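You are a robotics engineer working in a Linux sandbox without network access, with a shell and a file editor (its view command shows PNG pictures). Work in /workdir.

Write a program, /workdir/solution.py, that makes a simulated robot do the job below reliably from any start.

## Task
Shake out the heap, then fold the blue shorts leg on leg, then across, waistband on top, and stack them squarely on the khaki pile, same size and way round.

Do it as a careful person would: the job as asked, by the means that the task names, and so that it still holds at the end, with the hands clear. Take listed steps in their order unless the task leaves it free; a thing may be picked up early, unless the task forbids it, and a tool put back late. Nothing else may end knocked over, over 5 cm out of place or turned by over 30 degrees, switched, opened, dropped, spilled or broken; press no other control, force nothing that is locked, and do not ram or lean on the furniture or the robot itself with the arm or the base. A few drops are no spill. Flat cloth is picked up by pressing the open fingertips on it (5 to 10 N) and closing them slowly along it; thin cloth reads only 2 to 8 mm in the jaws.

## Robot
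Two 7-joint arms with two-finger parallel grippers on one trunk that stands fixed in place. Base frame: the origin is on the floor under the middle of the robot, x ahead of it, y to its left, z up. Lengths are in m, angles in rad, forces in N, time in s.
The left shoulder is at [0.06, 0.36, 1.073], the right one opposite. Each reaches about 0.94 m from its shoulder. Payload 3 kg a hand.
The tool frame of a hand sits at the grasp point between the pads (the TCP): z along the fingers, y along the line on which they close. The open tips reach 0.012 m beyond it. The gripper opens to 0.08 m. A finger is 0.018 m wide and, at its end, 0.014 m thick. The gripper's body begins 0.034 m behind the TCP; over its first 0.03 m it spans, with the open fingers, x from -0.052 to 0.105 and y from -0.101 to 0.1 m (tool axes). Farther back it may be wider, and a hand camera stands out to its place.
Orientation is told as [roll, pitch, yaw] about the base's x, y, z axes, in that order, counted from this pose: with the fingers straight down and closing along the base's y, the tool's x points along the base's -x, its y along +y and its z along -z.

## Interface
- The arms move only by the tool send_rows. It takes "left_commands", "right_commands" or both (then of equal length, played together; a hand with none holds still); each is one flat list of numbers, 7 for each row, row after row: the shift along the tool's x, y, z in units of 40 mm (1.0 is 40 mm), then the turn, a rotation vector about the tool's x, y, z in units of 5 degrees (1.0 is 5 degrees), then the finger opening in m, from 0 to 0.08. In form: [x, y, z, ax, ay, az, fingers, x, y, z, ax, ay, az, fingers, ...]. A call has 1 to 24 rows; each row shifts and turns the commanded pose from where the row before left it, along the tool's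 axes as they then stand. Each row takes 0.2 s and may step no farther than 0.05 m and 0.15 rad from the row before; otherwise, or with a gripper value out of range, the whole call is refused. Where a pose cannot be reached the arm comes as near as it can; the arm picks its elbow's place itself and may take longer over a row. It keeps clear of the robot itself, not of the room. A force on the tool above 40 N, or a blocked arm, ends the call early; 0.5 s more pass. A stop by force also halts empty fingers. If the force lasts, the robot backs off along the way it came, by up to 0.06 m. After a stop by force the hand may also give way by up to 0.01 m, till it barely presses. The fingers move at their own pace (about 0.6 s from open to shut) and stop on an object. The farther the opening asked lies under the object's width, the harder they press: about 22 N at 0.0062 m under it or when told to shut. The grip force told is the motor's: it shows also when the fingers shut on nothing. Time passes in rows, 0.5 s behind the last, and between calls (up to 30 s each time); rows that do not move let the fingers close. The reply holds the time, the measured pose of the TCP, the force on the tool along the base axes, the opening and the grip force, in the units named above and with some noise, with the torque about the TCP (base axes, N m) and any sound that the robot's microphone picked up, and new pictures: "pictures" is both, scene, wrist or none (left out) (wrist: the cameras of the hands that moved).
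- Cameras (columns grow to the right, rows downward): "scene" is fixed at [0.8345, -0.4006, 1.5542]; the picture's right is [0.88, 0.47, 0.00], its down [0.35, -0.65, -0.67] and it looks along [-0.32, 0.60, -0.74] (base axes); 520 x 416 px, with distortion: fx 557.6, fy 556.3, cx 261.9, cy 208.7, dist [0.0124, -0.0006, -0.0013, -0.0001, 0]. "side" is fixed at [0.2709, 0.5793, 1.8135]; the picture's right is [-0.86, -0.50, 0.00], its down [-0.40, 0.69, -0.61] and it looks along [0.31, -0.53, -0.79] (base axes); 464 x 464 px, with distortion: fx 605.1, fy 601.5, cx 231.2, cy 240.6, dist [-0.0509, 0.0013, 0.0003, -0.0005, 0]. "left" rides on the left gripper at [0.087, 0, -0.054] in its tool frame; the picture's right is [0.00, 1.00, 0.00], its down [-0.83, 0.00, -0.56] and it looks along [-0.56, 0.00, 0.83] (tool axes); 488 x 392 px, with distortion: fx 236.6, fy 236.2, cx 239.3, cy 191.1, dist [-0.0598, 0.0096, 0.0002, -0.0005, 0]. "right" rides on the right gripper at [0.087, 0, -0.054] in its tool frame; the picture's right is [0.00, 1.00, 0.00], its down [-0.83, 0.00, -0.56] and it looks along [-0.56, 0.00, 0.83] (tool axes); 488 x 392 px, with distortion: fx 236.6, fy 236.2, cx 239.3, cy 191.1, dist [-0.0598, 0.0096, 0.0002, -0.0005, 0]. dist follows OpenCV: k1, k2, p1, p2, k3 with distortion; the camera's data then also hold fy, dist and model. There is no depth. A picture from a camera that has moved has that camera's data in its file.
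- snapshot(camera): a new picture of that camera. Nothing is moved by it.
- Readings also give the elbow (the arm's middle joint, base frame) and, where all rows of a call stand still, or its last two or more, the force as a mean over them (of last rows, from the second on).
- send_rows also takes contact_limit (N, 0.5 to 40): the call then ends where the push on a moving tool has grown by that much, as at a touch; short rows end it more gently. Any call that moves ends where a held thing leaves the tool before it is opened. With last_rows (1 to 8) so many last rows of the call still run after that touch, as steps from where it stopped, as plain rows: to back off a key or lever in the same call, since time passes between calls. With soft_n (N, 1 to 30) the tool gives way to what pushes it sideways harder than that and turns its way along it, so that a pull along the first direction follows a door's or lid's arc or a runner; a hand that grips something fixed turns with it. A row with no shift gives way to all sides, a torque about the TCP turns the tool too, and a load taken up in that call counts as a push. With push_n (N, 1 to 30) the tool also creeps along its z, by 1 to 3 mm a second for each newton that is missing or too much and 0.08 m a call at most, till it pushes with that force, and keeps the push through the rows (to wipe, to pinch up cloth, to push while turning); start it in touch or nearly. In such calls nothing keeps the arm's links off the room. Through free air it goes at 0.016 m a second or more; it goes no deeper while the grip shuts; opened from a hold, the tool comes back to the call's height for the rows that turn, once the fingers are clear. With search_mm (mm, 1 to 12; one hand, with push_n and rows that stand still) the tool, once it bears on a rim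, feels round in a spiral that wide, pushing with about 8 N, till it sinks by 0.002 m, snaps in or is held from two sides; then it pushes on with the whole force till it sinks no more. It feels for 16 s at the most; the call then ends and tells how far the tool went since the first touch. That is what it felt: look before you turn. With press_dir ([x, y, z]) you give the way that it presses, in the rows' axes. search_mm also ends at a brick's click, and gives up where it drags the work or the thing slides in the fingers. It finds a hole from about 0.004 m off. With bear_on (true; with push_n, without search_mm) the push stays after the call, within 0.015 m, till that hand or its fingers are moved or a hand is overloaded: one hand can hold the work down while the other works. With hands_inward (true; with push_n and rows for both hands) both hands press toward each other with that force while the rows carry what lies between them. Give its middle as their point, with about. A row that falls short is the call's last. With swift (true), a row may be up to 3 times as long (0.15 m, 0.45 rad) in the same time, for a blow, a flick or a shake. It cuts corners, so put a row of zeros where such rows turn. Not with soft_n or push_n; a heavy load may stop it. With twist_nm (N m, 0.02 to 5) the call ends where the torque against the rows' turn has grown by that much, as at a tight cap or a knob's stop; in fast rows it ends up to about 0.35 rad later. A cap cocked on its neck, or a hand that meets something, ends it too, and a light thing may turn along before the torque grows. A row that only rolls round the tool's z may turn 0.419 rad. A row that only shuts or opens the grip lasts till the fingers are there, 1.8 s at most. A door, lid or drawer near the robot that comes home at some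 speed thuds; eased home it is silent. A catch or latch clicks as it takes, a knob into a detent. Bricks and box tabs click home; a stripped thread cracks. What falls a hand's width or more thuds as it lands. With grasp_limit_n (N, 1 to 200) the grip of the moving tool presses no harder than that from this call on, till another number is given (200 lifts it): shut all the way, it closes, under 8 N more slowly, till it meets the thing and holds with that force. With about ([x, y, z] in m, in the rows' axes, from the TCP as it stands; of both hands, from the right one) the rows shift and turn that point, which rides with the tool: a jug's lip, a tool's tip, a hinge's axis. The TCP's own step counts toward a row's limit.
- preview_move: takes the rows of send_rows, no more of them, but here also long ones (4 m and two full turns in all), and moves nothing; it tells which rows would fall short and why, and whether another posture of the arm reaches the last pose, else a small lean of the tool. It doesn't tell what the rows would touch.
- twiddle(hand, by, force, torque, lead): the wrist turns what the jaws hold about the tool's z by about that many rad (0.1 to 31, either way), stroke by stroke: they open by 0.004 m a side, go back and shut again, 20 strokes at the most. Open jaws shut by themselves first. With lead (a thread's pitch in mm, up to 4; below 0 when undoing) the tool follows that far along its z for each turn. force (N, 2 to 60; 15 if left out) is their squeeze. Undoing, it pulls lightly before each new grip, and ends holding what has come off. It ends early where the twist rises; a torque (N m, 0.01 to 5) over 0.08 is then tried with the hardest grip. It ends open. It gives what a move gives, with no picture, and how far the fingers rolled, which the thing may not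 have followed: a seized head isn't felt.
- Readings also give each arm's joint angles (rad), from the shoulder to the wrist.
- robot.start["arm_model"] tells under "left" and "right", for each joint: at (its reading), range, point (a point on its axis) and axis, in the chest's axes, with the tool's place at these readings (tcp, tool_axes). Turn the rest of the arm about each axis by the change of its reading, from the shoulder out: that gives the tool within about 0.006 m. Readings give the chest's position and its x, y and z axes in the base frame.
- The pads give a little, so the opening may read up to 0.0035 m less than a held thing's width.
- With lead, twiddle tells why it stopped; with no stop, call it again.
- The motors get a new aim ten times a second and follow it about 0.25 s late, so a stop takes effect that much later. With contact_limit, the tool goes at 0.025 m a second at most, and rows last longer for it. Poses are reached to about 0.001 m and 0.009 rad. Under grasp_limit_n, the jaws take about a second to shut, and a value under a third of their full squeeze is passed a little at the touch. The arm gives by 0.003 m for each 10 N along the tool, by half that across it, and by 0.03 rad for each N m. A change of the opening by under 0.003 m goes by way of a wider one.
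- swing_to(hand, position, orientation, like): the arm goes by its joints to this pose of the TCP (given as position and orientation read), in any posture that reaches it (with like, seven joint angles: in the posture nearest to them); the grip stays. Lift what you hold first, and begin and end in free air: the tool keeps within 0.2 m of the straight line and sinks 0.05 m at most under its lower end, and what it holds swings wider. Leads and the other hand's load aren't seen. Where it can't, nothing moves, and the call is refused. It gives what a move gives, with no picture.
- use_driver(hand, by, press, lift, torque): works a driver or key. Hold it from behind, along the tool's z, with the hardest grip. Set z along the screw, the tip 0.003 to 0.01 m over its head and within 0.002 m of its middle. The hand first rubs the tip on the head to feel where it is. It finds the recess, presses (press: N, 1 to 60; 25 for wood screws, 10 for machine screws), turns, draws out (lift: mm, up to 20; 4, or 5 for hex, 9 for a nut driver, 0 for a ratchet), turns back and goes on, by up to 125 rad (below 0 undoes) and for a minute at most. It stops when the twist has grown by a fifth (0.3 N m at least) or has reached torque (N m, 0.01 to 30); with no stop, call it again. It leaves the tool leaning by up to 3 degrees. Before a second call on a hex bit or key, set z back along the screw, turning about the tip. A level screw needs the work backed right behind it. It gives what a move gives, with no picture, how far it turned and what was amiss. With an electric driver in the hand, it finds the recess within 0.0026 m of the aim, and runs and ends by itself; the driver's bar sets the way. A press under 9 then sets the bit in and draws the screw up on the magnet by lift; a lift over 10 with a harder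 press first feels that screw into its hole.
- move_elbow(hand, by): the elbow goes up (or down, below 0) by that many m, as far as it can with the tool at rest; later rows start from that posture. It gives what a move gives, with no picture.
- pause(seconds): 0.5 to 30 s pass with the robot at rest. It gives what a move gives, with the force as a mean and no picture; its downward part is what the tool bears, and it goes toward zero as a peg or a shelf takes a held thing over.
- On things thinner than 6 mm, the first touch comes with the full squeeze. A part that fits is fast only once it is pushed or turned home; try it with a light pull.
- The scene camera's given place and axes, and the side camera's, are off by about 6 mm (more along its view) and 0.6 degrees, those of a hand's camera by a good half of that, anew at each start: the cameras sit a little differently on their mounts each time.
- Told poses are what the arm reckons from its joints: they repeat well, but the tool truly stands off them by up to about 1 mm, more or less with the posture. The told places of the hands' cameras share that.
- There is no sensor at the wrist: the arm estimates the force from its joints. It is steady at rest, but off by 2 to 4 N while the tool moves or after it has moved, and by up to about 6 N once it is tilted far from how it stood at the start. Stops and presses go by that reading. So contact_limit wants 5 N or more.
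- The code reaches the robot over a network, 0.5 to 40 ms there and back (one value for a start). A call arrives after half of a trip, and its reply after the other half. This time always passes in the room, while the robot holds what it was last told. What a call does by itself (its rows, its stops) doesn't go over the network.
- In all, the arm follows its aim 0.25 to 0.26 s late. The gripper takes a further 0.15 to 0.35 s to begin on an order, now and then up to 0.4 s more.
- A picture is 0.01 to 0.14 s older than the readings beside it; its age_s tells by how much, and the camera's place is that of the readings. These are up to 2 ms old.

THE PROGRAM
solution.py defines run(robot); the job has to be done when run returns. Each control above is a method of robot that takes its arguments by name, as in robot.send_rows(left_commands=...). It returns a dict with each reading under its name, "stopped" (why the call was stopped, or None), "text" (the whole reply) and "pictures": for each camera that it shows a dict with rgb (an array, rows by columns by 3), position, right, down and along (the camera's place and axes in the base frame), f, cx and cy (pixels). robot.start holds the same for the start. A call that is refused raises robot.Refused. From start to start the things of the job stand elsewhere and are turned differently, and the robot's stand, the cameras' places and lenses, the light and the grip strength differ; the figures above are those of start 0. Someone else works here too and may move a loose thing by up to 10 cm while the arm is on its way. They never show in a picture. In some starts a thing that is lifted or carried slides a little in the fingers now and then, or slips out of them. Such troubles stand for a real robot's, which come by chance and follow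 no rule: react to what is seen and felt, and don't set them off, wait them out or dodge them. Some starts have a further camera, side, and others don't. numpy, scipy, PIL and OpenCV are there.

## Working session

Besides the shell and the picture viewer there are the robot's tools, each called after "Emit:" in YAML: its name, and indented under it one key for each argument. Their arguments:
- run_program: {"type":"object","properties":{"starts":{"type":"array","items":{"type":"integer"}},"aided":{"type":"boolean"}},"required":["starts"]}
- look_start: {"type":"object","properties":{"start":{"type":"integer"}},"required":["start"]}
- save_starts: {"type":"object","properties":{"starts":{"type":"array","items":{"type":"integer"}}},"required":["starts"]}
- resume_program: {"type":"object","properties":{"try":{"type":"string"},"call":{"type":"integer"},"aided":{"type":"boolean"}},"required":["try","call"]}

Start 0 reads:
clock: 0.0
left_position: [0.4821, 0.2314, 1.0788]
left_orientation: [0.0, 0.0, 0.0]
left_wrist_force: [0.0, 0.0, 0.0]
left_torque: [0.0, 0.0, 0.0]
left_finger_gap: 0.0799
left_finger_force: 0.1
left_joint angles: [0.152, -0.33, 0.136, 2.4, 0.049, 1.068, 0.255]
left_elbow: [0.0342, 0.353, 1.3982]
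right_position: [0.5357, -0.2585, 1.0907]
right_orientation: [0.0, 0.0, 0.0]
right_wrist_force: [0.0, 0.0, 0.0]
right_torque: [0.0, 0.0, 0.0]
right_finger_gap: 0.0799
right_finger_force: 0.0
right_joint angles: [0.12, -0.199, 0.086, 2.241, 0.019, 1.1, 0.195]
right_elbow: [0.077, -0.3509, 1.3988]
chest position: [0.0, -0.0003, 1.0729]
chest axes: [[1.0, 0.0, 0.0], [0.0, 1.0, 0.0], [0.0, 0.0, 1.0]]
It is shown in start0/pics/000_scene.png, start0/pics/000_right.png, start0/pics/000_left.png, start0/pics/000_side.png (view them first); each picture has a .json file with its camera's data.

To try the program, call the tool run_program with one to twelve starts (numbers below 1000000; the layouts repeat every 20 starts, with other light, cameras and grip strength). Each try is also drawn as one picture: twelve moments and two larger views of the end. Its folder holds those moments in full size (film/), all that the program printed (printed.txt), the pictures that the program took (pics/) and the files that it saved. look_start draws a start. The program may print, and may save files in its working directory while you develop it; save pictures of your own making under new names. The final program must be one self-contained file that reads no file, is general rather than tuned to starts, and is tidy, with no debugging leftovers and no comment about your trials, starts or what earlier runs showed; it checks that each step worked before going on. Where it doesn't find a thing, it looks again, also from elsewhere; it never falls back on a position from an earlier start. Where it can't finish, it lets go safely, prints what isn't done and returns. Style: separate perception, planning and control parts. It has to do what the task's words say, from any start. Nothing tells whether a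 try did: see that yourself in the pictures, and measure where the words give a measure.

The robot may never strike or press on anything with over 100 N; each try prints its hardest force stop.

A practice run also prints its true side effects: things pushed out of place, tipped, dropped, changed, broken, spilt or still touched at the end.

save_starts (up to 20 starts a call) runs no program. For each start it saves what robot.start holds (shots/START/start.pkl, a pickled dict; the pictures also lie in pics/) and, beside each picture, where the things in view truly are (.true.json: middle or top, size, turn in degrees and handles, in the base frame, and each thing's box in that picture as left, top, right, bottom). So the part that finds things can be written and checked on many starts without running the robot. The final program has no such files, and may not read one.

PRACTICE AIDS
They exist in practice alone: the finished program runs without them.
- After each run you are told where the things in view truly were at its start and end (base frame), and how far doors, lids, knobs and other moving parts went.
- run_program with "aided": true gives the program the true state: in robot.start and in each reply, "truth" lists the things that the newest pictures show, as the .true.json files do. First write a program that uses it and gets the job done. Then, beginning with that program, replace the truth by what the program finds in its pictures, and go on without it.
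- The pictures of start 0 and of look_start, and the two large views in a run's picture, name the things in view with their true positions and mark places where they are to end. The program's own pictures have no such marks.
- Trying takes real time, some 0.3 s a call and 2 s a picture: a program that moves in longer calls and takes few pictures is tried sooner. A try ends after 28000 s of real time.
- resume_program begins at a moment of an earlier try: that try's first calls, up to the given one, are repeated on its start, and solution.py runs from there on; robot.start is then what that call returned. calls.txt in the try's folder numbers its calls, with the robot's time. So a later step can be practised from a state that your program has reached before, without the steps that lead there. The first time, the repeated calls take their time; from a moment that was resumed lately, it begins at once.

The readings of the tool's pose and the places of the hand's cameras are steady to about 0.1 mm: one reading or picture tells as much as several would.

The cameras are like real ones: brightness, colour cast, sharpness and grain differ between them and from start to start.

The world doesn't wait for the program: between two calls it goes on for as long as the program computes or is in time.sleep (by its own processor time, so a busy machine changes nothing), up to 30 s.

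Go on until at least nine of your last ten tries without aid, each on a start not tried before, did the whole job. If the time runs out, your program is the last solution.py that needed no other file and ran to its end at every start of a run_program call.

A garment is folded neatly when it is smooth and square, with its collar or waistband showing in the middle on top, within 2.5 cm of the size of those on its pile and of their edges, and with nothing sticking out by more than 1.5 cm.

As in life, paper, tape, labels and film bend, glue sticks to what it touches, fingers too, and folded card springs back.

```bash
cd /workdir; ls -laR . | head -50; nproc; free -g; python3 -V; pip list 2>/dev/null | head -60
```

```text
.:
total 16
drwxr-xr-x  4 agent agent 4096 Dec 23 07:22 .
drwxr-xr-x 22 root  root  4096 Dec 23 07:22 ..
drwxr-xr-x  2 agent agent 4096 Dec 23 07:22 pics
drwxr-xr-x  3 agent agent 4096 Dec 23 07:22 start0

./pics:
total 8
drwxr-xr-x 2 agent agent 4096 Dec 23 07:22 .
drwxr-xr-x 4 agent agent 4096 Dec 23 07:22 ..

./start0:
total 12
drwxr-xr-x 3 agent agent 4096 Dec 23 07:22 .
drwxr-xr-x 4 agent agent 4096 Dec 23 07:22 ..
drwxr-xr-x 2 agent agent 4096 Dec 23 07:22 pics

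./start0/pics:
total 1052
drwxr-xr-x 2 agent agent   4096 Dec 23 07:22 .
drwxr-xr-x 3 agent agent   4096 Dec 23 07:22 ..
-rw-r--r-- 1 agent agent    275 Jan  1  1970 000_left.json
-rw-r--r-- 1 agent agent 212322 Jan  1  1970 000_left.png
-rw-r--r-- 1 agent agent    272 Jan  1  1970 000_right.json
-rw-r--r-- 1 agent agent 236799 Jan  1  1970 000_right.png
-rw-r--r-- 1 agent agent    278 Jan  1  1970 000_scene.json
-rw-r--r-- 1 agent agent 331160 Jan  1  1970 000_scene.png
-rw-r--r-- 1 agent agent    278 Jan  1  1970 000_side.json
-rw-r--r-- 1 agent agent 269189 Jan  1  1970 000_side.png
2
               total        used        free      shared  buff/cache   available
Mem:               3           0           3           0           0           3
Swap:              0           0           0
Python 3.13.15
```

View /workdir/start0/pics/000_scene.png

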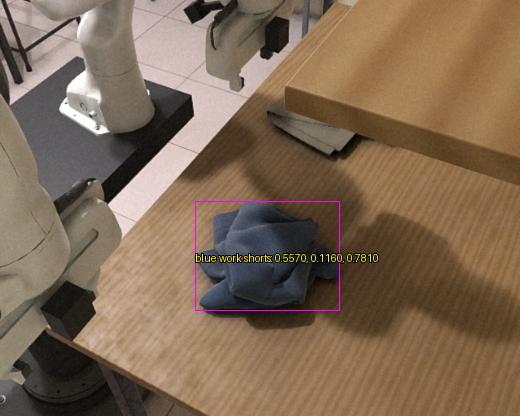

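View /workdir/start0/pics/000_side.png

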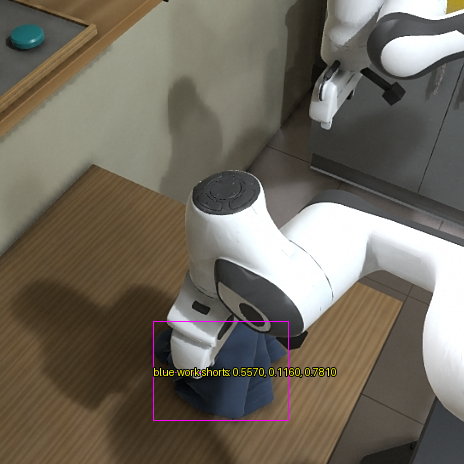

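View /workdir/start0/pics/000_left.png

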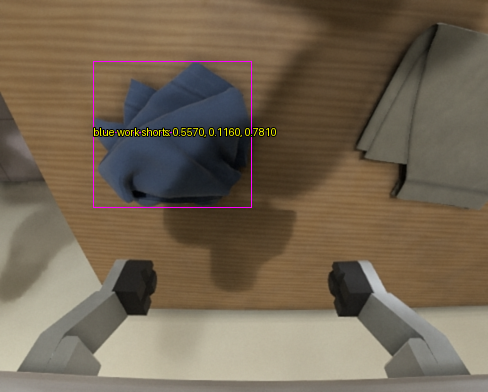

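View /workdir/start0/pics/000_right.png

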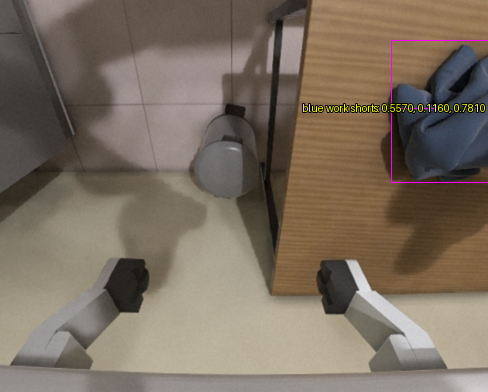

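Emit:
save_starts:
  starts: [0,1,2,3,4,5,6,7,8,9,10,11,12,13,14,15,16,17,18,19]

```text
shots/0: start.pkl, pics/000_scene.true.json, pics/000_right.true.json, pics/000_left.true.json, pics/000_side.true.json
shots/1: start.pkl, pics/000_scene.true.json, pics/000_right.true.json, pics/000_left.true.json, pics/000_side.true.json
shots/2: start.pkl, pics/000_scene.true.json, pics/000_right.true.json, pics/000_left.true.json, pics/000_side.true.json
shots/3: start.pkl, pics/000_scene.true.json, pics/000_right.true.json, pics/000_left.true.json, pics/000_side.true.json
shots/4: start.pkl, pics/000_scene.true.json, pics/000_right.true.json, pics/000_left.true.json, pics/000_side.true.json
shots/5: start.pkl, pics/000_scene.true.json, pics/000_right.true.json, pics/000_left.true.json, pics/000_side.true.json
shots/6: start.pkl, pics/000_scene.true.json, pics/000_right.true.json, pics/000_left.true.json, pics/000_side.true.json
shots/7: start.pkl, pics/000_scene.true.json, pics/000_right.true.json, pics/000_left.true.json, pics/000_side.true.json
shots/8: start.pkl, pics/000_scene.true.json, pics/000_right.true.json, pics/000_left.true.json, pics/000_side.true.json
shots/9: start.pkl, pics/000_scene.true.json, pics/000_right.true.json, pics/000_left.true.json, pics/000_side.true.json
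shots/10: start.pkl, pics/000_scene.true.json, pics/000_right.true.json, pics/000_left.true.json, pics/000_side.true.json
shots/11: start.pkl, pics/000_scene.true.json, pics/000_right.true.json, pics/000_left.true.json, pics/000_side.true.json
shots/12: start.pkl, pics/000_scene.true.json, pics/000_right.true.json, pics/000_left.true.json, pics/000_side.true.json
shots/13: start.pkl, pics/000_scene.true.json, pics/000_right.true.json, pics/000_left.true.json, pics/000_side.true.json
shots/14: start.pkl, pics/000_scene.true.json, pics/000_right.true.json, pics/000_left.true.json, pics/000_side.true.json
shots/15: start.pkl, pics/000_scene.true.json, pics/000_right.true.json, pics/000_left.true.json, pics/000_side.true.json
shots/16: start.pkl, pics/000_scene.true.json, pics/000_right.true.json, pics/000_left.true.json, pics/000_side.true.json
shots/17: start.pkl, pics/000_scene.true.json, pics/000_right.true.json, pics/000_left.true.json, pics/000_side.true.json
shots/18: start.pkl, pics/000_scene.true.json, pics/000_right.true.json, pics/000_left.true.json, pics/000_side.true.json
shots/19: start.pkl, pics/000_scene.true.json, pics/000_right.true.json, pics/000_left.true.json, pics/000_side.true.json
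```

```bash
cd /workdir; cat start0/pics/*.json; ls -R shots | head -40; python3 -c "
import numpy, scipy, cv2, PIL; print(numpy.__version__, scipy.__version__, cv2.__version__, PIL.__version__)"; python3 -c "import matplotlib" ; python3 -c "import mujoco"; python3 -c "import torch"; python3 -c "import numba"; which gcc g++ cc clang
```

```text
{"position": [0.3965, 0.2319, 1.132], "right": [-0.0003, 1.0, -0.0007], "down": [0.8273, 0.0007, 0.5617], "along": [0.5617, -0.0003, -0.8273], "f": 236.6, "cx": 239.3, "cy": 191.1, "fy": 236.2, "dist": [-0.0598, 0.0096, 0.0002, -0.0005, 0], "model": "radial", "age_s": 0.072}{"position": [0.4503, -0.257, 1.1434], "right": [-0.0015, 1.0, -0.001], "down": [0.8279, 0.0019, 0.561], "along": [0.561, 0.0001, -0.8279], "f": 236.6, "cx": 239.3, "cy": 191.1, "fy": 236.2, "dist": [-0.0598, 0.0096, 0.0002, -0.0005, 0], "model": "radial", "age_s": 0.083}{"position": [0.8345, -0.4006, 1.5542], "right": [0.8825, 0.4703, 0.0], "down": [0.3473, -0.6516, -0.6744], "along": [-0.3172, 0.5952, -0.7384], "f": 557.6, "cx": 261.9, "cy": 208.7, "fy": 556.3, "dist": [0.0124, -0.0006, -0.0013, -0.0001, 0], "model": "radial", "age_s": 0.098}{"position": [0.2709, 0.5793, 1.8135], "right": [-0.8645, -0.5026, 0.0], "down": [-0.3991, 0.6865, -0.6077], "along": [0.3055, -0.5254, -0.7941], "f": 605.1, "cx": 231.2, "cy": 240.6, "fy": 601.5, "dist": [-0.0509, 0.0013, 0.0003, -0.0005, 0], "model": "radial", "age_s": 0.082}shots:
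0
1
10
11
12
13
14
15
16
17
18
19
2
3
4
5
6
7
8
9

shots/0:
pics
start.pkl

shots/0/pics:
000_left.json
000_left.png
000_left.true.json
000_right.json
000_right.png
000_right.true.json
000_scene.json
000_scene.png
000_scene.true.json
000_side.json
000_side.png
000_side.true.json

2.3.5 1.16.1 4.12.0 12.3.0Traceback (most recent call last):
  File "<string>", line 1, in <module>
    import matplotlib
ModuleNotFoundError: No module named 'matplotlib'
Traceback (most recent call last):
  File "<string>", line 1, in <module>
    import torch
ModuleNotFoundError: No module named 'torch'
Traceback (most recent call last):
  File "<string>", line 1, in <module>
    import numba
ModuleNotFoundError: No module named 'numba'
which: no gcc in (/usr/local/sbin:/usr/local/bin:/usr/sbin:/usr/bin:/sbin:/bin)
which: no g++ in (/usr/local/sbin:/usr/local/bin:/usr/sbin:/usr/bin:/sbin:/bin)
which: no cc in (/usr/local/sbin:/usr/local/bin:/usr/sbin:/usr/bin:/sbin:/bin)
which: no clang in (/usr/local/sbin:/usr/local/bin:/usr/sbin:/usr/bin:/sbin:/bin)
```

```bash
cd /workdir; cat shots/0/pics/*.true.json; echo; python3 -c "
import pickle
d=pickle.load(open('shots/0/start.pkl','rb'))
for k,v in d.items():
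    if k=='pictures':
        for c,p in v.items(): print(c,{a:(b if a!='rgb' else b.shape) for a,b in p.items()})
    else: print(k,':',v)
"; python3 -c "import mujoco; print(mujoco.__version__)"
```

```text
{"time_s": 0.0, "things": [{"name": "blue work shorts", "centre": [0.557, 0.116, 0.781], "corners": [[0.463, 0.227, 0.762], [0.507, -0.008, 0.755], [0.658, 0.059, 0.787], [0.669, 0.193, 0.751]], "top_z": 0.858, "own_corners": [[0.603, 0.096, 0.752], [0.589, 0.225, 0.751], [0.473, 0.234, 0.755], [0.458, 0.078, 0.752]], "lies_open": 0.19, "neck": [0.53, 0.191, 0.751], "box": [93, 61, 251, 207]}]}{"time_s": 0.0, "things": [{"name": "blue work shorts", "centre": [0.557, 0.116, 0.781], "corners": [[0.463, 0.227, 0.762], [0.507, -0.008, 0.755], [0.658, 0.059, 0.787], [0.669, 0.193, 0.751]], "top_z": 0.858, "own_corners": [[0.603, 0.096, 0.752], [0.589, 0.225, 0.751], [0.473, 0.234, 0.755], [0.458, 0.078, 0.752]], "lies_open": 0.19, "neck": [0.53, 0.191, 0.751], "box": [391, 40, 497, 182]}]}{"time_s": 0.0, "things": [{"name": "blue work shorts", "centre": [0.557, 0.116, 0.781], "corners": [[0.463, 0.227, 0.762], [0.507, -0.008, 0.755], [0.658, 0.059, 0.787], [0.669, 0.193, 0.751]], "top_z": 0.858, "own_corners": [[0.603, 0.096, 0.752], [0.589, 0.225, 0.751], [0.473, 0.234, 0.755], [0.458, 0.078, 0.752]], "lies_open": 0.19, "neck": [0.53, 0.191, 0.751], "box": [195, 201, 339, 310]}]}{"time_s": 0.0, "things": [{"name": "blue work shorts", "centre": [0.557, 0.116, 0.781], "corners": [[0.463, 0.227, 0.762], [0.507, -0.008, 0.755], [0.658, 0.059, 0.787], [0.669, 0.193, 0.751]], "top_z": 0.858, "own_corners": [[0.603, 0.096, 0.752], [0.589, 0.225, 0.751], [0.473, 0.234, 0.755], [0.458, 0.078, 0.752]], "lies_open": 0.19, "neck": [0.53, 0.191, 0.751], "box": [153, 321, 288, 420]}]}
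stopped : None
text : clock: 0.0
left_position: [0.4821, 0.2314, 1.0788]
left_orientation: [0.0, 0.0, 0.0]
left_wrist_force: [0.0, 0.0, 0.0]
left_torque: [0.0, 0.0, 0.0]
left_finger_gap: 0.0799
left_finger_force: 0.1
left_joint angles: [0.152, -0.33, 0.136, 2.4, 0.049, 1.068, 0.255]
left_elbow: [0.0342, 0.353, 1.3982]
right_position: [0.5357, -0.2585, 1.0907]
right_orientation: [0.0, 0.0, 0.0]
right_wrist_force: [0.0, 0.0, 0.0]
right_torque: [0.0, 0.0, 0.0]
right_finger_gap: 0.0799
right_finger_force: 0.0
right_joint angles: [0.12, -0.199, 0.086, 2.241, 0.019, 1.1, 0.195]
right_elbow: [0.077, -0.3509, 1.3988]
chest position: [0.0, -0.0003, 1.0729]
chest axes: [[1.0, 0.0, 0.0], [0.0, 1.0, 0.0], [0.0, 0.0, 1.0]]
clock : 0.0
left_position : [0.4821, 0.2314, 1.0788]
left_orientation : [0.0, 0.0, 0.0]
left_wrist_force : [0.0, 0.0, 0.0]
left_torque : [0.0, 0.0, 0.0]
left_finger_gap : 0.0799
left_finger_force : 0.1
left_joint angles : [0.152, -0.33, 0.136, 2.4, 0.049, 1.068, 0.255]
left_elbow : [0.0342, 0.353, 1.3982]
right_position : [0.5357, -0.2585, 1.0907]
right_orientation : [0.0, 0.0, 0.0]
right_wrist_force : [0.0, 0.0, 0.0]
right_torque : [0.0, 0.0, 0.0]
right_finger_gap : 0.0799
right_finger_force : 0.0
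right_joint angles : [0.12, -0.199, 0.086, 2.241, 0.019, 1.1, 0.195]
right_elbow : [0.077, -0.3509, 1.3988]
chest position : [0.0, -0.0003, 1.0729]
chest axes : [[1.0, 0.0, 0.0], [0.0, 1.0, 0.0], [0.0, 0.0, 1.0]]
scene {'position': array([ 0.8345, -0.4006,  1.5542]), 'right': array([0.8825, 0.4703, 0.    ]), 'down': array([ 0.3473, -0.6516, -0.6744]), 'along': array([-0.3172,  0.5952, -0.7384]), 'f': 557.6, 'cx': 261.9, 'cy': 208.7, 'fy': 556.3, 'dist': array([ 0.0124, -0.0006, -0.0013, -0.0001,  0.    ]), 'model': 'radial', 'age_s': 0.098, 'rgb': (416, 520, 3)}
right {'position': array([ 0.4503, -0.257 ,  1.1434]), 'right': array([-0.0015,  1.    , -0.001 ]), 'down': array([0.8279, 0.0019, 0.561 ]), 'along': array([ 5.610e-01,  1.000e-04, -8.279e-01]), 'f': 236.6, 'cx': 239.3, 'cy': 191.1, 'fy': 236.2, 'dist': array([-0.0598,  0.0096,  0.0002, -0.0005,  0.    ]), 'model': 'radial', 'age_s': 0.083, 'rgb': (392, 488, 3)}
left {'position': array([0.3965, 0.2319, 1.132 ]), 'right': array([-3.e-04,  1.e+00, -7.e-04]), 'down': array([8.273e-01, 7.000e-04, 5.617e-01]), 'along': array([ 5.617e-01, -3.000e-04, -8.273e-01]), 'f': 236.6, 'cx': 239.3, 'cy': 191.1, 'fy': 236.2, 'dist': array([-0.0598,  0.0096,  0.0002, -0.0005,  0.    ]), 'model': 'radial', 'age_s': 0.072, 'rgb': (392, 488, 3)}
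side {'position': array([0.2709, 0.5793, 1.8135]), 'right': array([-0.8645, -0.5026,  0.    ]), 'down': array([-0.3991,  0.6865, -0.6077]), 'along': array([ 0.3055, -0.5254, -0.7941]), 'f': 605.1, 'cx': 231.2, 'cy': 240.6, 'fy': 601.5, 'dist': array([-0.0509,  0.0013,  0.0003, -0.0005,  0.    ]), 'model': 'radial', 'age_s': 0.082, 'rgb': (464, 464, 3)}
arm_model : {'left': {'at': [0.15115, -0.32917, 0.13544, 2.4, 0.04957, 1.06797, 0.25482], 'range': [[-2.86234, 2.86234], [-1.72788, 1.72788], [-2.86234, 2.86234], [0.10472, 3.03687], [-2.86234, 2.86234], [-0.57596, 3.12414], [-3.64774, 2.07694]], 'point': [[0.06, 0.36, 0.0], [0.06, 0.36, 0.0], [-0.041, 0.3754, 0.299], [0.0338, 0.3527, 0.3255], [0.3968, 0.2537, 0.2128], [0.3968, 0.2537, 0.2128], [0.482, 0.2314, 0.1059]], 'axis': [[0.0, 0.0, -1.0], [0.1506, 0.9886, 0.0], [0.3196, -0.0487, -0.9463], [0.2755, 0.9603, 0.0437], [-0.8481, 0.2215, 0.4814], [0.2528, 0.9675, 0.0002], [-0.0006, 0.0, 1.0]], 'slides': [False, False, False, False, False, False, False], 'tcp': [0.4821, 0.2314, 0.0059], 'tool_axes': [[-1.0, 0.0008, -0.0006], [0.0008, 1.0, 0.0], [0.0006, 0.0, -1.0]]}, 'right': {'at': [0.12008, -0.19809, 0.08587, 2.24048, 0.0192, 1.09886, 0.19495], 'range': [[-2.86234, 2.86234], [-1.72788, 1.72788], [-2.86234, 2.86234], [0.10472, 3.03687], [-2.86234, 2.86234], [-0.57596, 3.12414], [-3.64774, 2.07694]], 'point': [[0.06, -0.36, 0.0], [0.06, -0.36, 0.0], [-0.0018, -0.3675, 0.3098], [0.0774, -0.3508, 0.326], [0.4493, -0.2754, 0.2248], [0.4493, -0.2754, 0.2248], [0.5356, -0.2583, 0.1178]], 'axis': [[0.0, 0.0, 1.0], [-0.1198, 0.9928, 0.0], [-0.1955, -0.0236, 0.9804], [-0.2029, 0.9791, -0.0169], [0.8736, 0.1732, -0.4548], [-0.1944, 0.9809, 0.0002], [-0.0003, 0.0001, -1.0]], 'slides': [False, False, False, False, False, False, False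], 'tcp': [0.5356, -0.2583, 0.0178], 'tool_axes': [[-1.0, -0.0006, 0.0003], [-0.0006, 1.0, 0.0001], [-0.0003, 0.0001, -1.0]]}}
3.10.0
```

```bash
cd /workdir; mkdir -p tools view; cat > tools/mont.py <<'E'
import pickle, numpy as np, cv2, json, sys
for cam in ['scene','left','right','side']:
    ims=[]
    for s in range(20):
        d=pickle.load(open(f'shots/{s}/start.pkl','rb'))
        p=d['pictures'].get(cam)
        im=np.zeros((312,390,3),np.uint8) if p is None else cv2.resize(p['rgb'][...,::-1],(390,312),interpolation=cv2.INTER_AREA)
        im=im.copy()
        cv2.putText(im,str(s),(5,25),0,0.9,(0,255,255),2)
        ims.append(im)
    cv2.imwrite(f'view/all_{cam}.png',np.vstack([np.hstack(ims[i*5:i*5+5]) for i in range(4)]))
for s in range(20):
    d=pickle.load(open(f'shots/{s}/start.pkl','rb'))
    t=json.load(open(f'shots/{s}/pics/000_scene.true.json'))
    print(s,d['left_position'],d['right_position'],d['chest position'],{c:np.round(p['position'],2).tolist() for c,p in d['pictures'].items() if c in('scene','side')})
    for th in t['things']: print('    ',th['name'],th['centre'],th.get('top_z'),th.get('lies_open'),th.get('neck'))
E
python3 tools/mont.py
```

```text
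0 [0.4821, 0.2314, 1.0788] [0.5357, -0.2585, 1.0907] [0.0, -0.0003, 1.0729] {'scene': [0.83, -0.4, 1.55], 'side': [0.27, 0.58, 1.81]}
     blue work shorts [0.557, 0.116, 0.781] 0.858 0.19 [0.53, 0.191, 0.751]
1 [0.6387, 0.2012, 1.059] [0.4975, -0.2032, 1.0859] [-0.0001, 0.0002, 1.0731] {'scene': [0.95, -0.51, 1.32], 'side': [0.28, 0.51, 1.32]}
     blue work shorts [0.553, 0.125, 0.781] 0.858 0.19 [0.58, 0.049, 0.752]
2 [0.6171, 0.2869, 1.1179] [0.4666, -0.2516, 1.0113] [-0.0001, -0.0001, 1.0731] {'scene': [0.73, -0.48, 1.51], 'side': [0.85, -0.98, 2.06]}
     blue work shorts [0.557, 0.116, 0.781] 0.858 0.19 [0.53, 0.192, 0.751]
3 [0.5219, 0.2128, 1.0545] [0.4848, -0.253, 1.0367] [0.0, 0.0001, 1.073] {'scene': [0.98, -0.59, 1.79], 'side': [0.71, 0.43, 1.51]}
     blue work shorts [0.557, 0.116, 0.781] 0.858 0.19 [0.53, 0.192, 0.751]
4 [0.514, 0.1815, 1.0338] [0.6294, -0.2895, 1.0161] [-0.0001, -0.0, 1.073] {'scene': [0.87, -0.52, 1.43], 'side': [0.09, 0.9, 1.93]}
     blue work shorts [0.557, 0.116, 0.781] 0.858 0.19 [0.53, 0.191, 0.751]
5 [0.4884, 0.185, 1.0763] [0.5869, -0.2968, 1.0664] [-0.0002, -0.0002, 1.0729] {'scene': [0.8, -0.6, 1.43], 'side': [0.66, 0.51, 1.43]}
     blue work shorts [0.557, 0.116, 0.781] 0.858 0.19 [0.53, 0.192, 0.751]
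6 [0.6222, 0.3111, 1.0536] [0.6173, -0.2489, 1.0862] [-0.0, 0.0001, 1.0729] {'scene': [0.4, -0.57, 1.36], 'side': [0.57, 0.96, 1.55]}
     blue work shorts [0.557, 0.116, 0.781] 0.858 0.19 [0.53, 0.192, 0.751]
     folded khaki shorts [0.545, 0.564, 0.774] None None None
     folded khaki shorts [0.539, 0.568, 0.758] None None None
7 [0.4755, 0.2127, 1.0183] [0.4797, -0.2344, 1.0864] [-0.0001, 0.0001, 1.0731] {'scene': [0.93, -0.38, 1.5], 'side': [0.65, 0.54, 1.44]}
     blue work shorts [0.557, 0.116, 0.781] 0.858 0.19 [0.53, 0.192, 0.751]
     folded khaki shorts [0.535, 0.549, 0.774] None None None
     folded khaki shorts [0.528, 0.549, 0.758] None None None
8 [0.5031, 0.1794, 1.014] [0.5495, -0.2602, 1.1135] [-0.0, 0.0001, 1.073] {'scene': [0.97, -0.56, 1.31], 'side': [0.27, -0.57, 1.31]}
     blue work shorts [0.557, 0.116, 0.781] 0.858 0.19 [0.53, 0.191, 0.751]
9 [0.5099, 0.2655, 1.0849] [0.603, -0.3003, 1.0579] [0.0001, 0.0001, 1.0729] {'scene': [0.85, -0.42, 1.57], 'side': [0.53, 0.64, 1.35]}
     blue work shorts [0.557, 0.116, 0.781] 0.858 0.19 [0.53, 0.192, 0.751]
     folded khaki shorts [0.509, 0.556, 0.774] None None None
     folded khaki shorts [0.503, 0.563, 0.758] None None None
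10 [0.64, 0.2207, 1.0885] [0.6477, -0.2463, 1.0613] [-0.0001, -0.0001, 1.073] {'scene': [0.45, 0.53, 1.39], 'side': [0.97, -0.45, 1.39]}
     blue work shorts [0.553, 0.125, 0.781] 0.858 0.19 [0.58, 0.049, 0.752]
11 [0.6101, 0.2545, 1.1081] [0.4971, -0.175, 1.0411] [-0.0001, -0.0001, 1.073] {'scene': [0.89, -0.5, 1.32], 'side': [0.34, 0.58, 1.32]}
     blue work shorts [0.553, 0.124, 0.781] 0.858 0.19 [0.58, 0.049, 0.752]
12 [0.5831, 0.2473, 1.1082] [0.52, -0.2862, 1.1057] [0.0002, 0.0002, 1.073] {'scene': [0.9, -0.58, 1.39], 'side': [0.57, 0.56, 1.46]}
     blue work shorts [0.553, 0.124, 0.781] 0.858 0.19 [0.58, 0.049, 0.752]
13 [0.621, 0.3213, 1.0751] [0.634, -0.2071, 1.0766] [0.0, 0.0001, 1.0731] {'scene': [0.24, 0.56, 1.34], 'side': [0.3, -0.49, 1.34]}
     blue work shorts [0.557, 0.116, 0.781] 0.858 0.19 [0.53, 0.191, 0.751]
     folded khaki shorts [0.546, 0.587, 0.774] None None None
     folded khaki shorts [0.539, 0.588, 0.758] None None None
14 [0.561, 0.2687, 1.0964] [0.6194, -0.2423, 1.0909] [-0.0001, 0.0, 1.0731] {'scene': [0.9, -0.45, 1.46], 'side': [0.53, 0.55, 1.46]}
     blue work shorts [0.557, 0.116, 0.781] 0.858 0.19 [0.53, 0.192, 0.751]
15 [0.4834, 0.1978, 1.1125] [0.527, -0.2282, 1.0671] [0.0, -0.0001, 1.073] {'scene': [0.88, -0.43, 1.5], 'side': [0.71, 0.47, 1.5]}
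     blue work shorts [0.553, 0.124, 0.781] 0.858 0.19 [0.58, 0.049, 0.752]
16 [0.6242, 0.3019, 1.1032] [0.508, -0.185, 1.0552] [0.0001, -0.0001, 1.073] {'scene': [0.88, -0.44, 1.42], 'side': [0.38, 0.51, 1.47]}
     blue work shorts [0.553, 0.124, 0.781] 0.858 0.19 [0.58, 0.049, 0.752]
17 [0.4948, 0.2394, 1.083] [0.4884, -0.2566, 1.0455] [-0.0002, -0.0001, 1.073] {'scene': [0.81, -0.42, 1.55], 'side': [0.59, 0.47, 1.53]}
     blue work shorts [0.553, 0.125, 0.781] 0.858 0.19 [0.58, 0.049, 0.752]
18 [0.527, 0.2322, 1.1094] [0.5719, -0.217, 1.0589] [0.0, -0.0002, 1.0729] {'scene': [0.94, -0.39, 1.48], 'side': [0.68, 0.64, 1.31]}
     blue work shorts [0.553, 0.125, 0.781] 0.858 0.19 [0.58, 0.049, 0.752]
19 [0.5242, 0.1756, 1.057] [0.6616, -0.2144, 1.0569] [-0.0001, 0.0, 1.0729] {'scene': [0.92, -0.28, 1.5], 'side': [0.58, 0.48, 1.42]}
     blue work shorts [0.557, 0.116, 0.781] 0.858 0.19 [0.53, 0.191, 0.751]
```

View /workdir/view/all_scene.png

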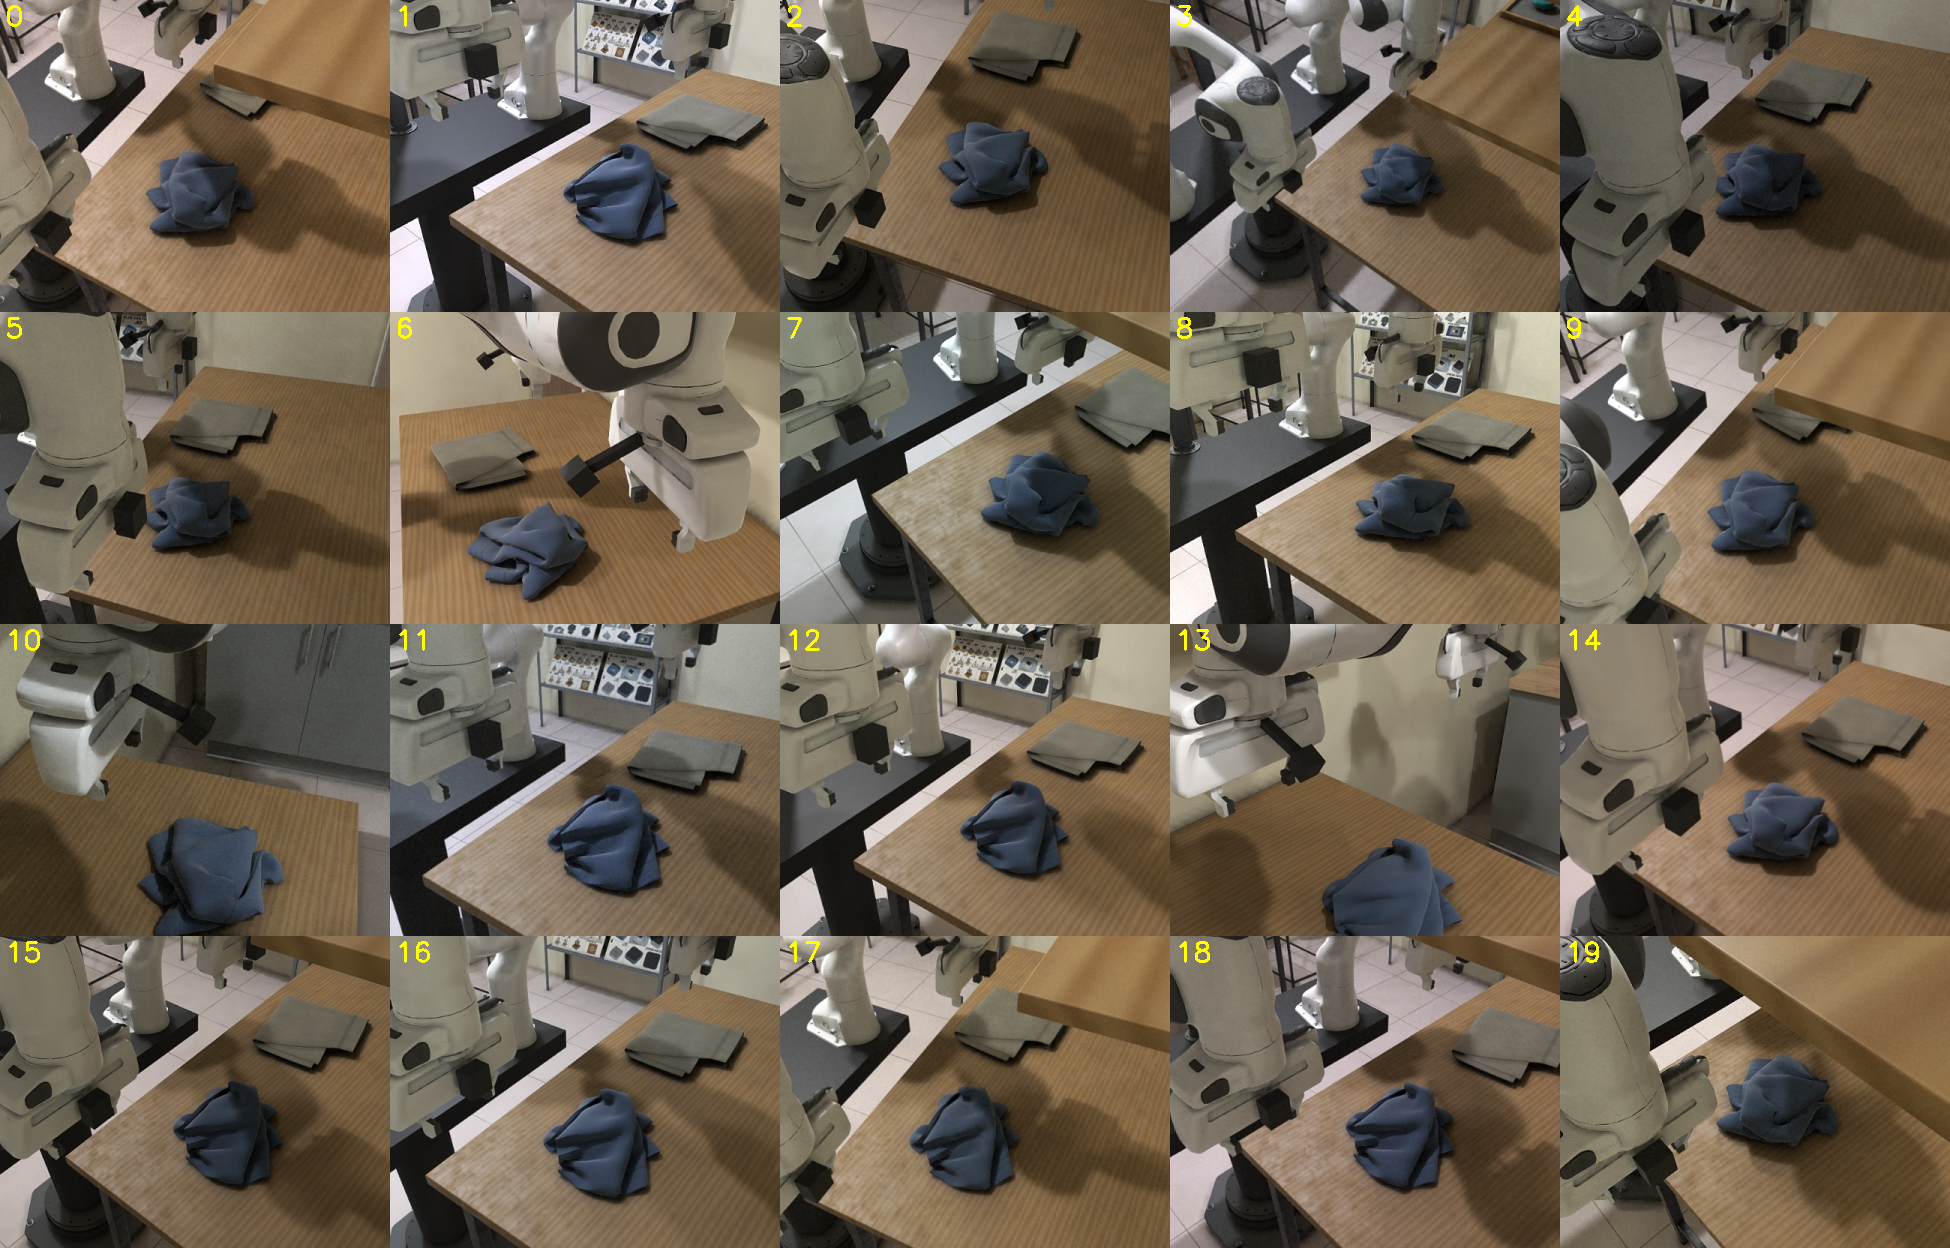

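View /workdir/view/all_left.png

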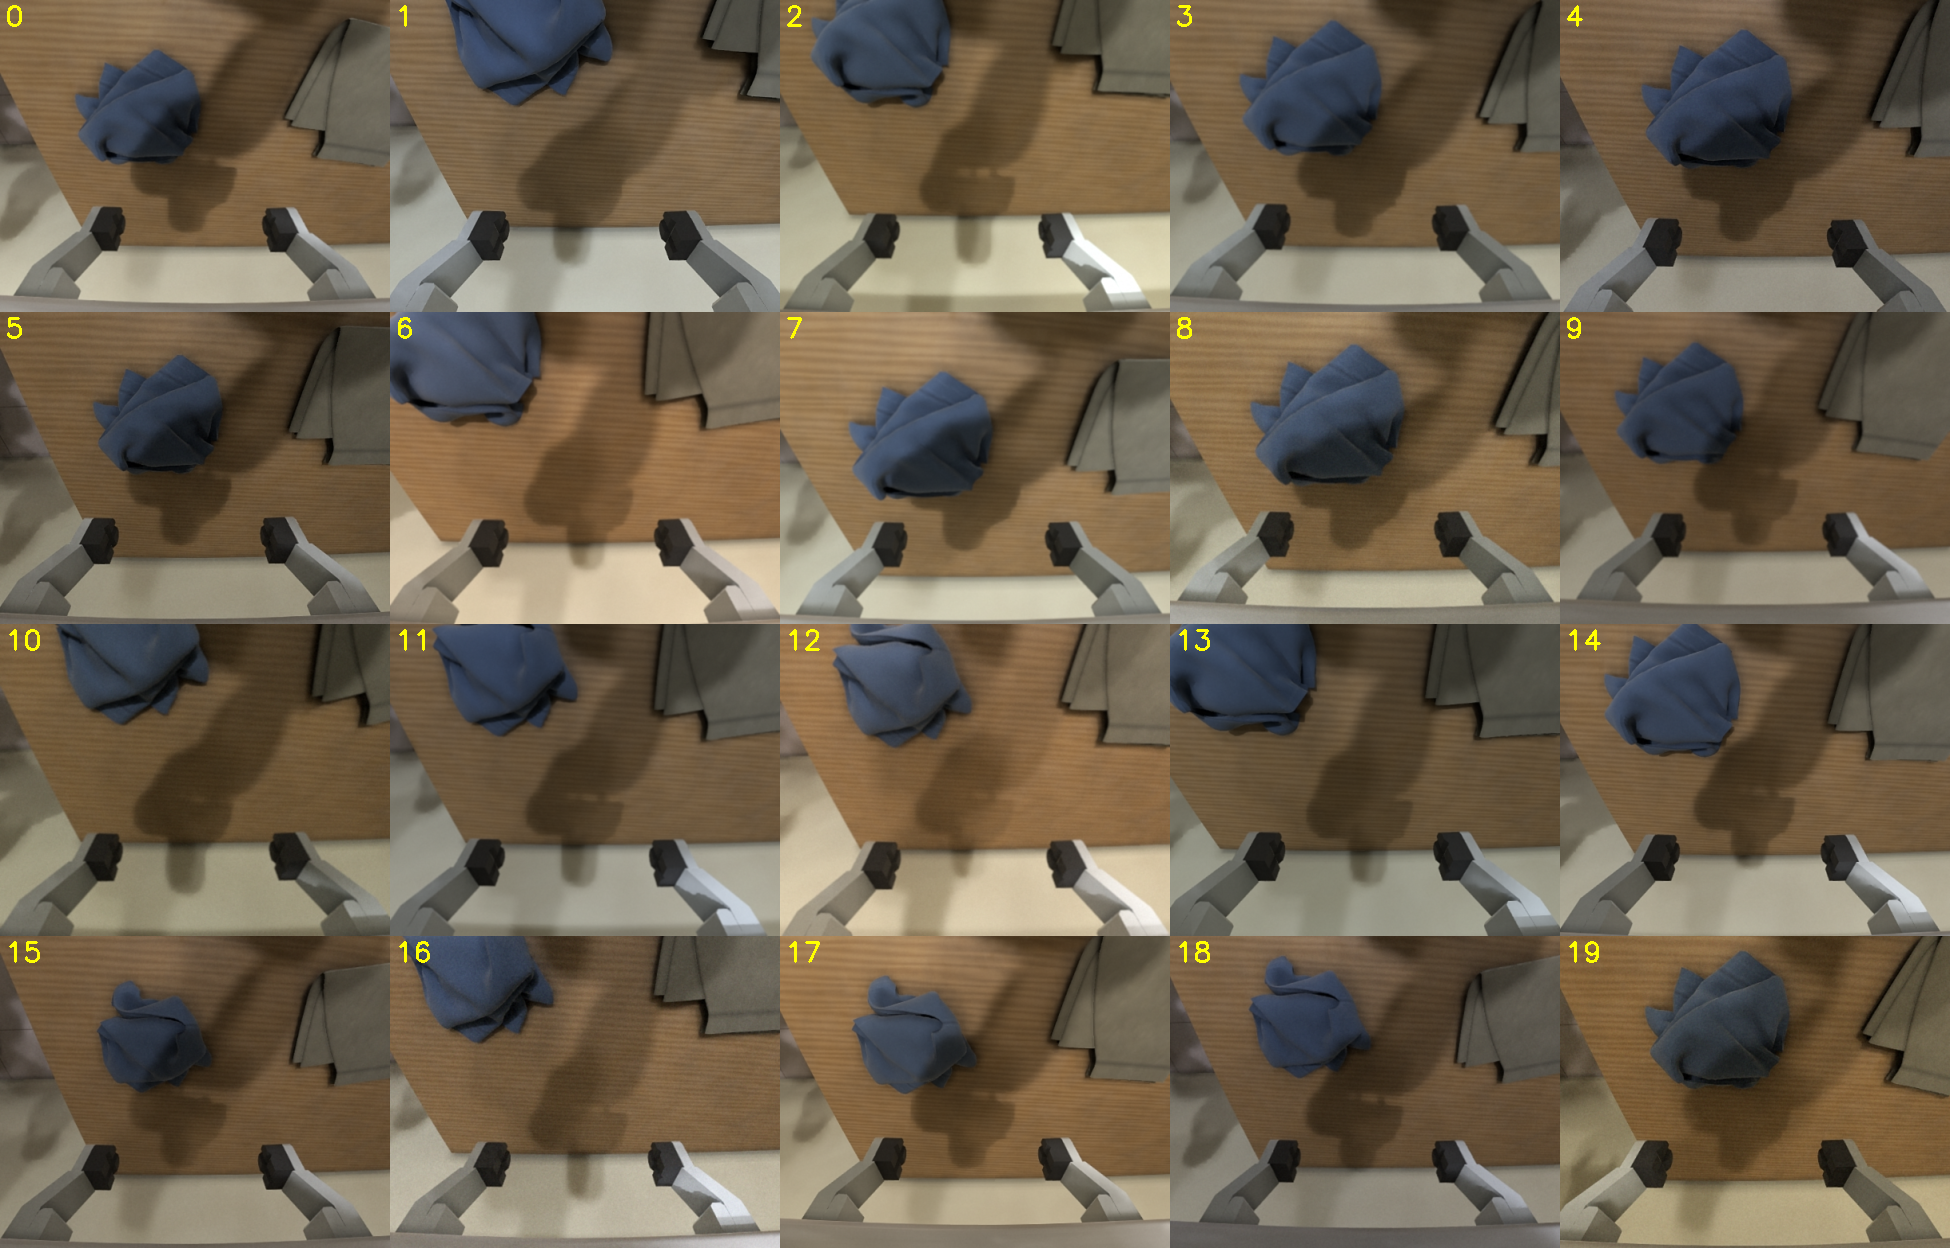

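View /workdir/view/all_side.png

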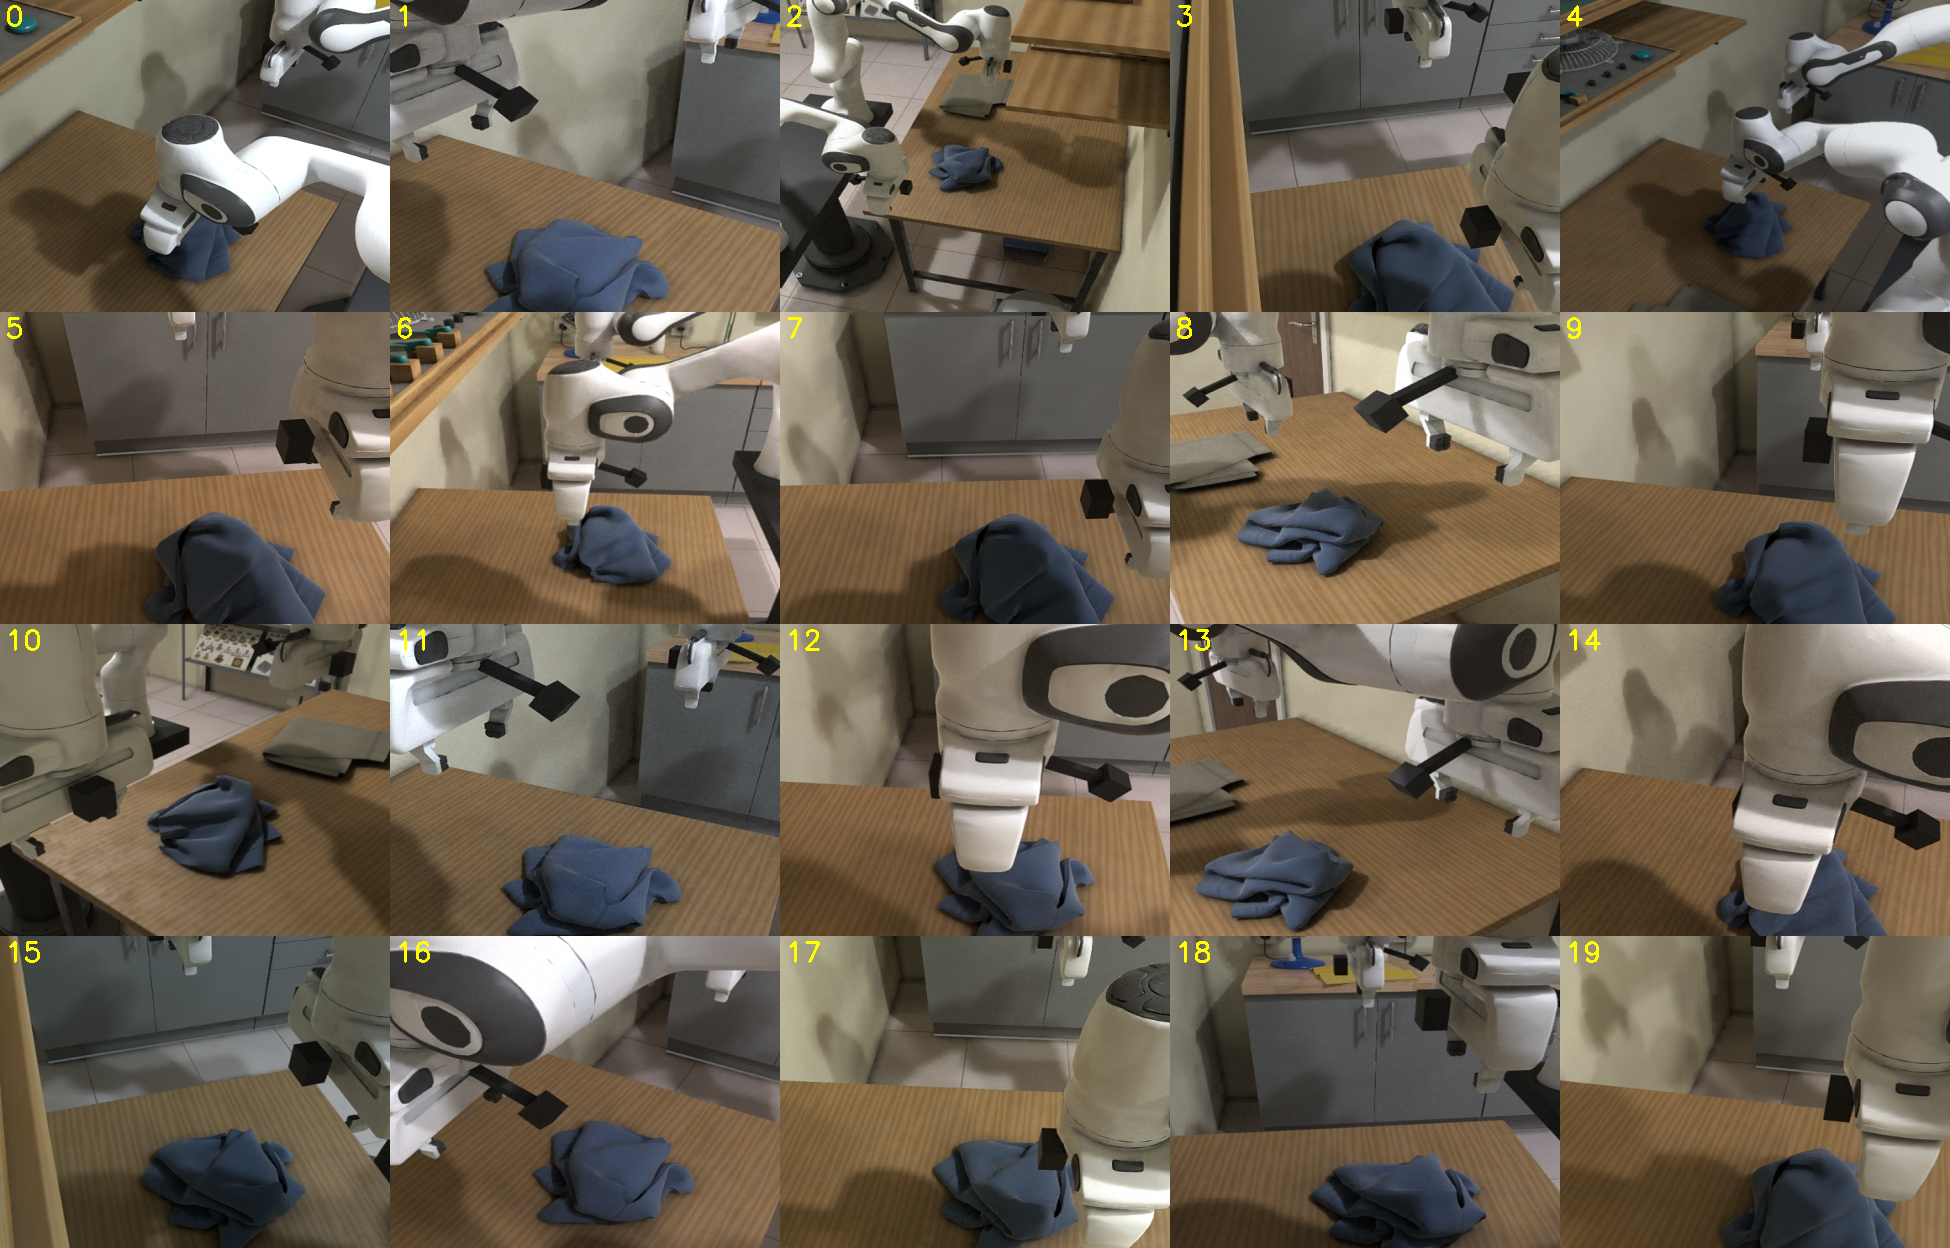

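```bash
cd /workdir; cat shots/6/pics/000_scene.true.json; echo; echo; cat shots/1/pics/000_scene.true.json; echo; python3 - <<'E'
import json,glob
for s in range(20):
    names={}
    for f in glob.glob(f'shots/{s}/pics/*.true.json'):
        for t in json.load(open(f))['things']:
            names[(t['name'],tuple(t['centre']))]=t
    print(s,[(k[0],k[1],v.get('yaw_deg',v.get('turn'))) for k,v in names.items() if 'blue' not in k[0]])
E
```

```text
{"time_s": 0.0, "things": [{"name": "blue work shorts", "centre": [0.557, 0.116, 0.781], "corners": [[0.463, 0.227, 0.762], [0.507, -0.008, 0.755], [0.658, 0.059, 0.787], [0.669, 0.194, 0.751]], "top_z": 0.858, "own_corners": [[0.603, 0.096, 0.752], [0.589, 0.225, 0.751], [0.473, 0.235, 0.755], [0.457, 0.079, 0.752]], "lies_open": 0.19, "neck": [0.53, 0.192, 0.751], "box": [103, 253, 265, 384]}, {"name": "folded khaki shorts", "centre": [0.545, 0.564, 0.774], "size": [0.317, 0.278, 0.016], "yaw": -79.0, "tilt": 0, "foot_top_z": [0.766, 0.782], "box": [54, 153, 193, 235]}, {"name": "folded khaki shorts", "centre": [0.539, 0.568, 0.758], "size": [0.317, 0.278, 0.016], "yaw": -82.0, "tilt": 0, "foot_top_z": [0.747, 0.768], "box": [72, 158, 195, 239]}]}

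{"time_s": 0.0, "things": [{"name": "blue work shorts", "centre": [0.553, 0.125, 0.781], "corners": [[0.451, 0.181, 0.787], [0.441, 0.047, 0.751], [0.647, 0.013, 0.762], [0.603, 0.249, 0.755]], "top_z": 0.858, "own_corners": [[0.506, 0.145, 0.752], [0.521, 0.015, 0.751], [0.637, 0.006, 0.755], [0.652, 0.162, 0.752]], "lies_open": 0.19, "neck": [0.58, 0.049, 0.752], "box": [231, 191, 385, 323]}]}
0 []
1 []
2 []
3 []
4 []
5 []
6 [('folded khaki shorts', (0.545, 0.564, 0.774), None), ('folded khaki shorts', (0.539, 0.568, 0.758), None)]
7 [('folded khaki shorts', (0.535, 0.549, 0.774), None), ('folded khaki shorts', (0.528, 0.549, 0.758), None)]
8 []
9 [('folded khaki shorts', (0.509, 0.556, 0.774), None), ('folded khaki shorts', (0.503, 0.563, 0.758), None)]
10 []
11 []
12 []
13 [('folded khaki shorts', (0.546, 0.587, 0.774), None), ('folded khaki shorts', (0.539, 0.588, 0.758), None)]
14 []
15 []
16 []
17 []
18 []
19 []
```

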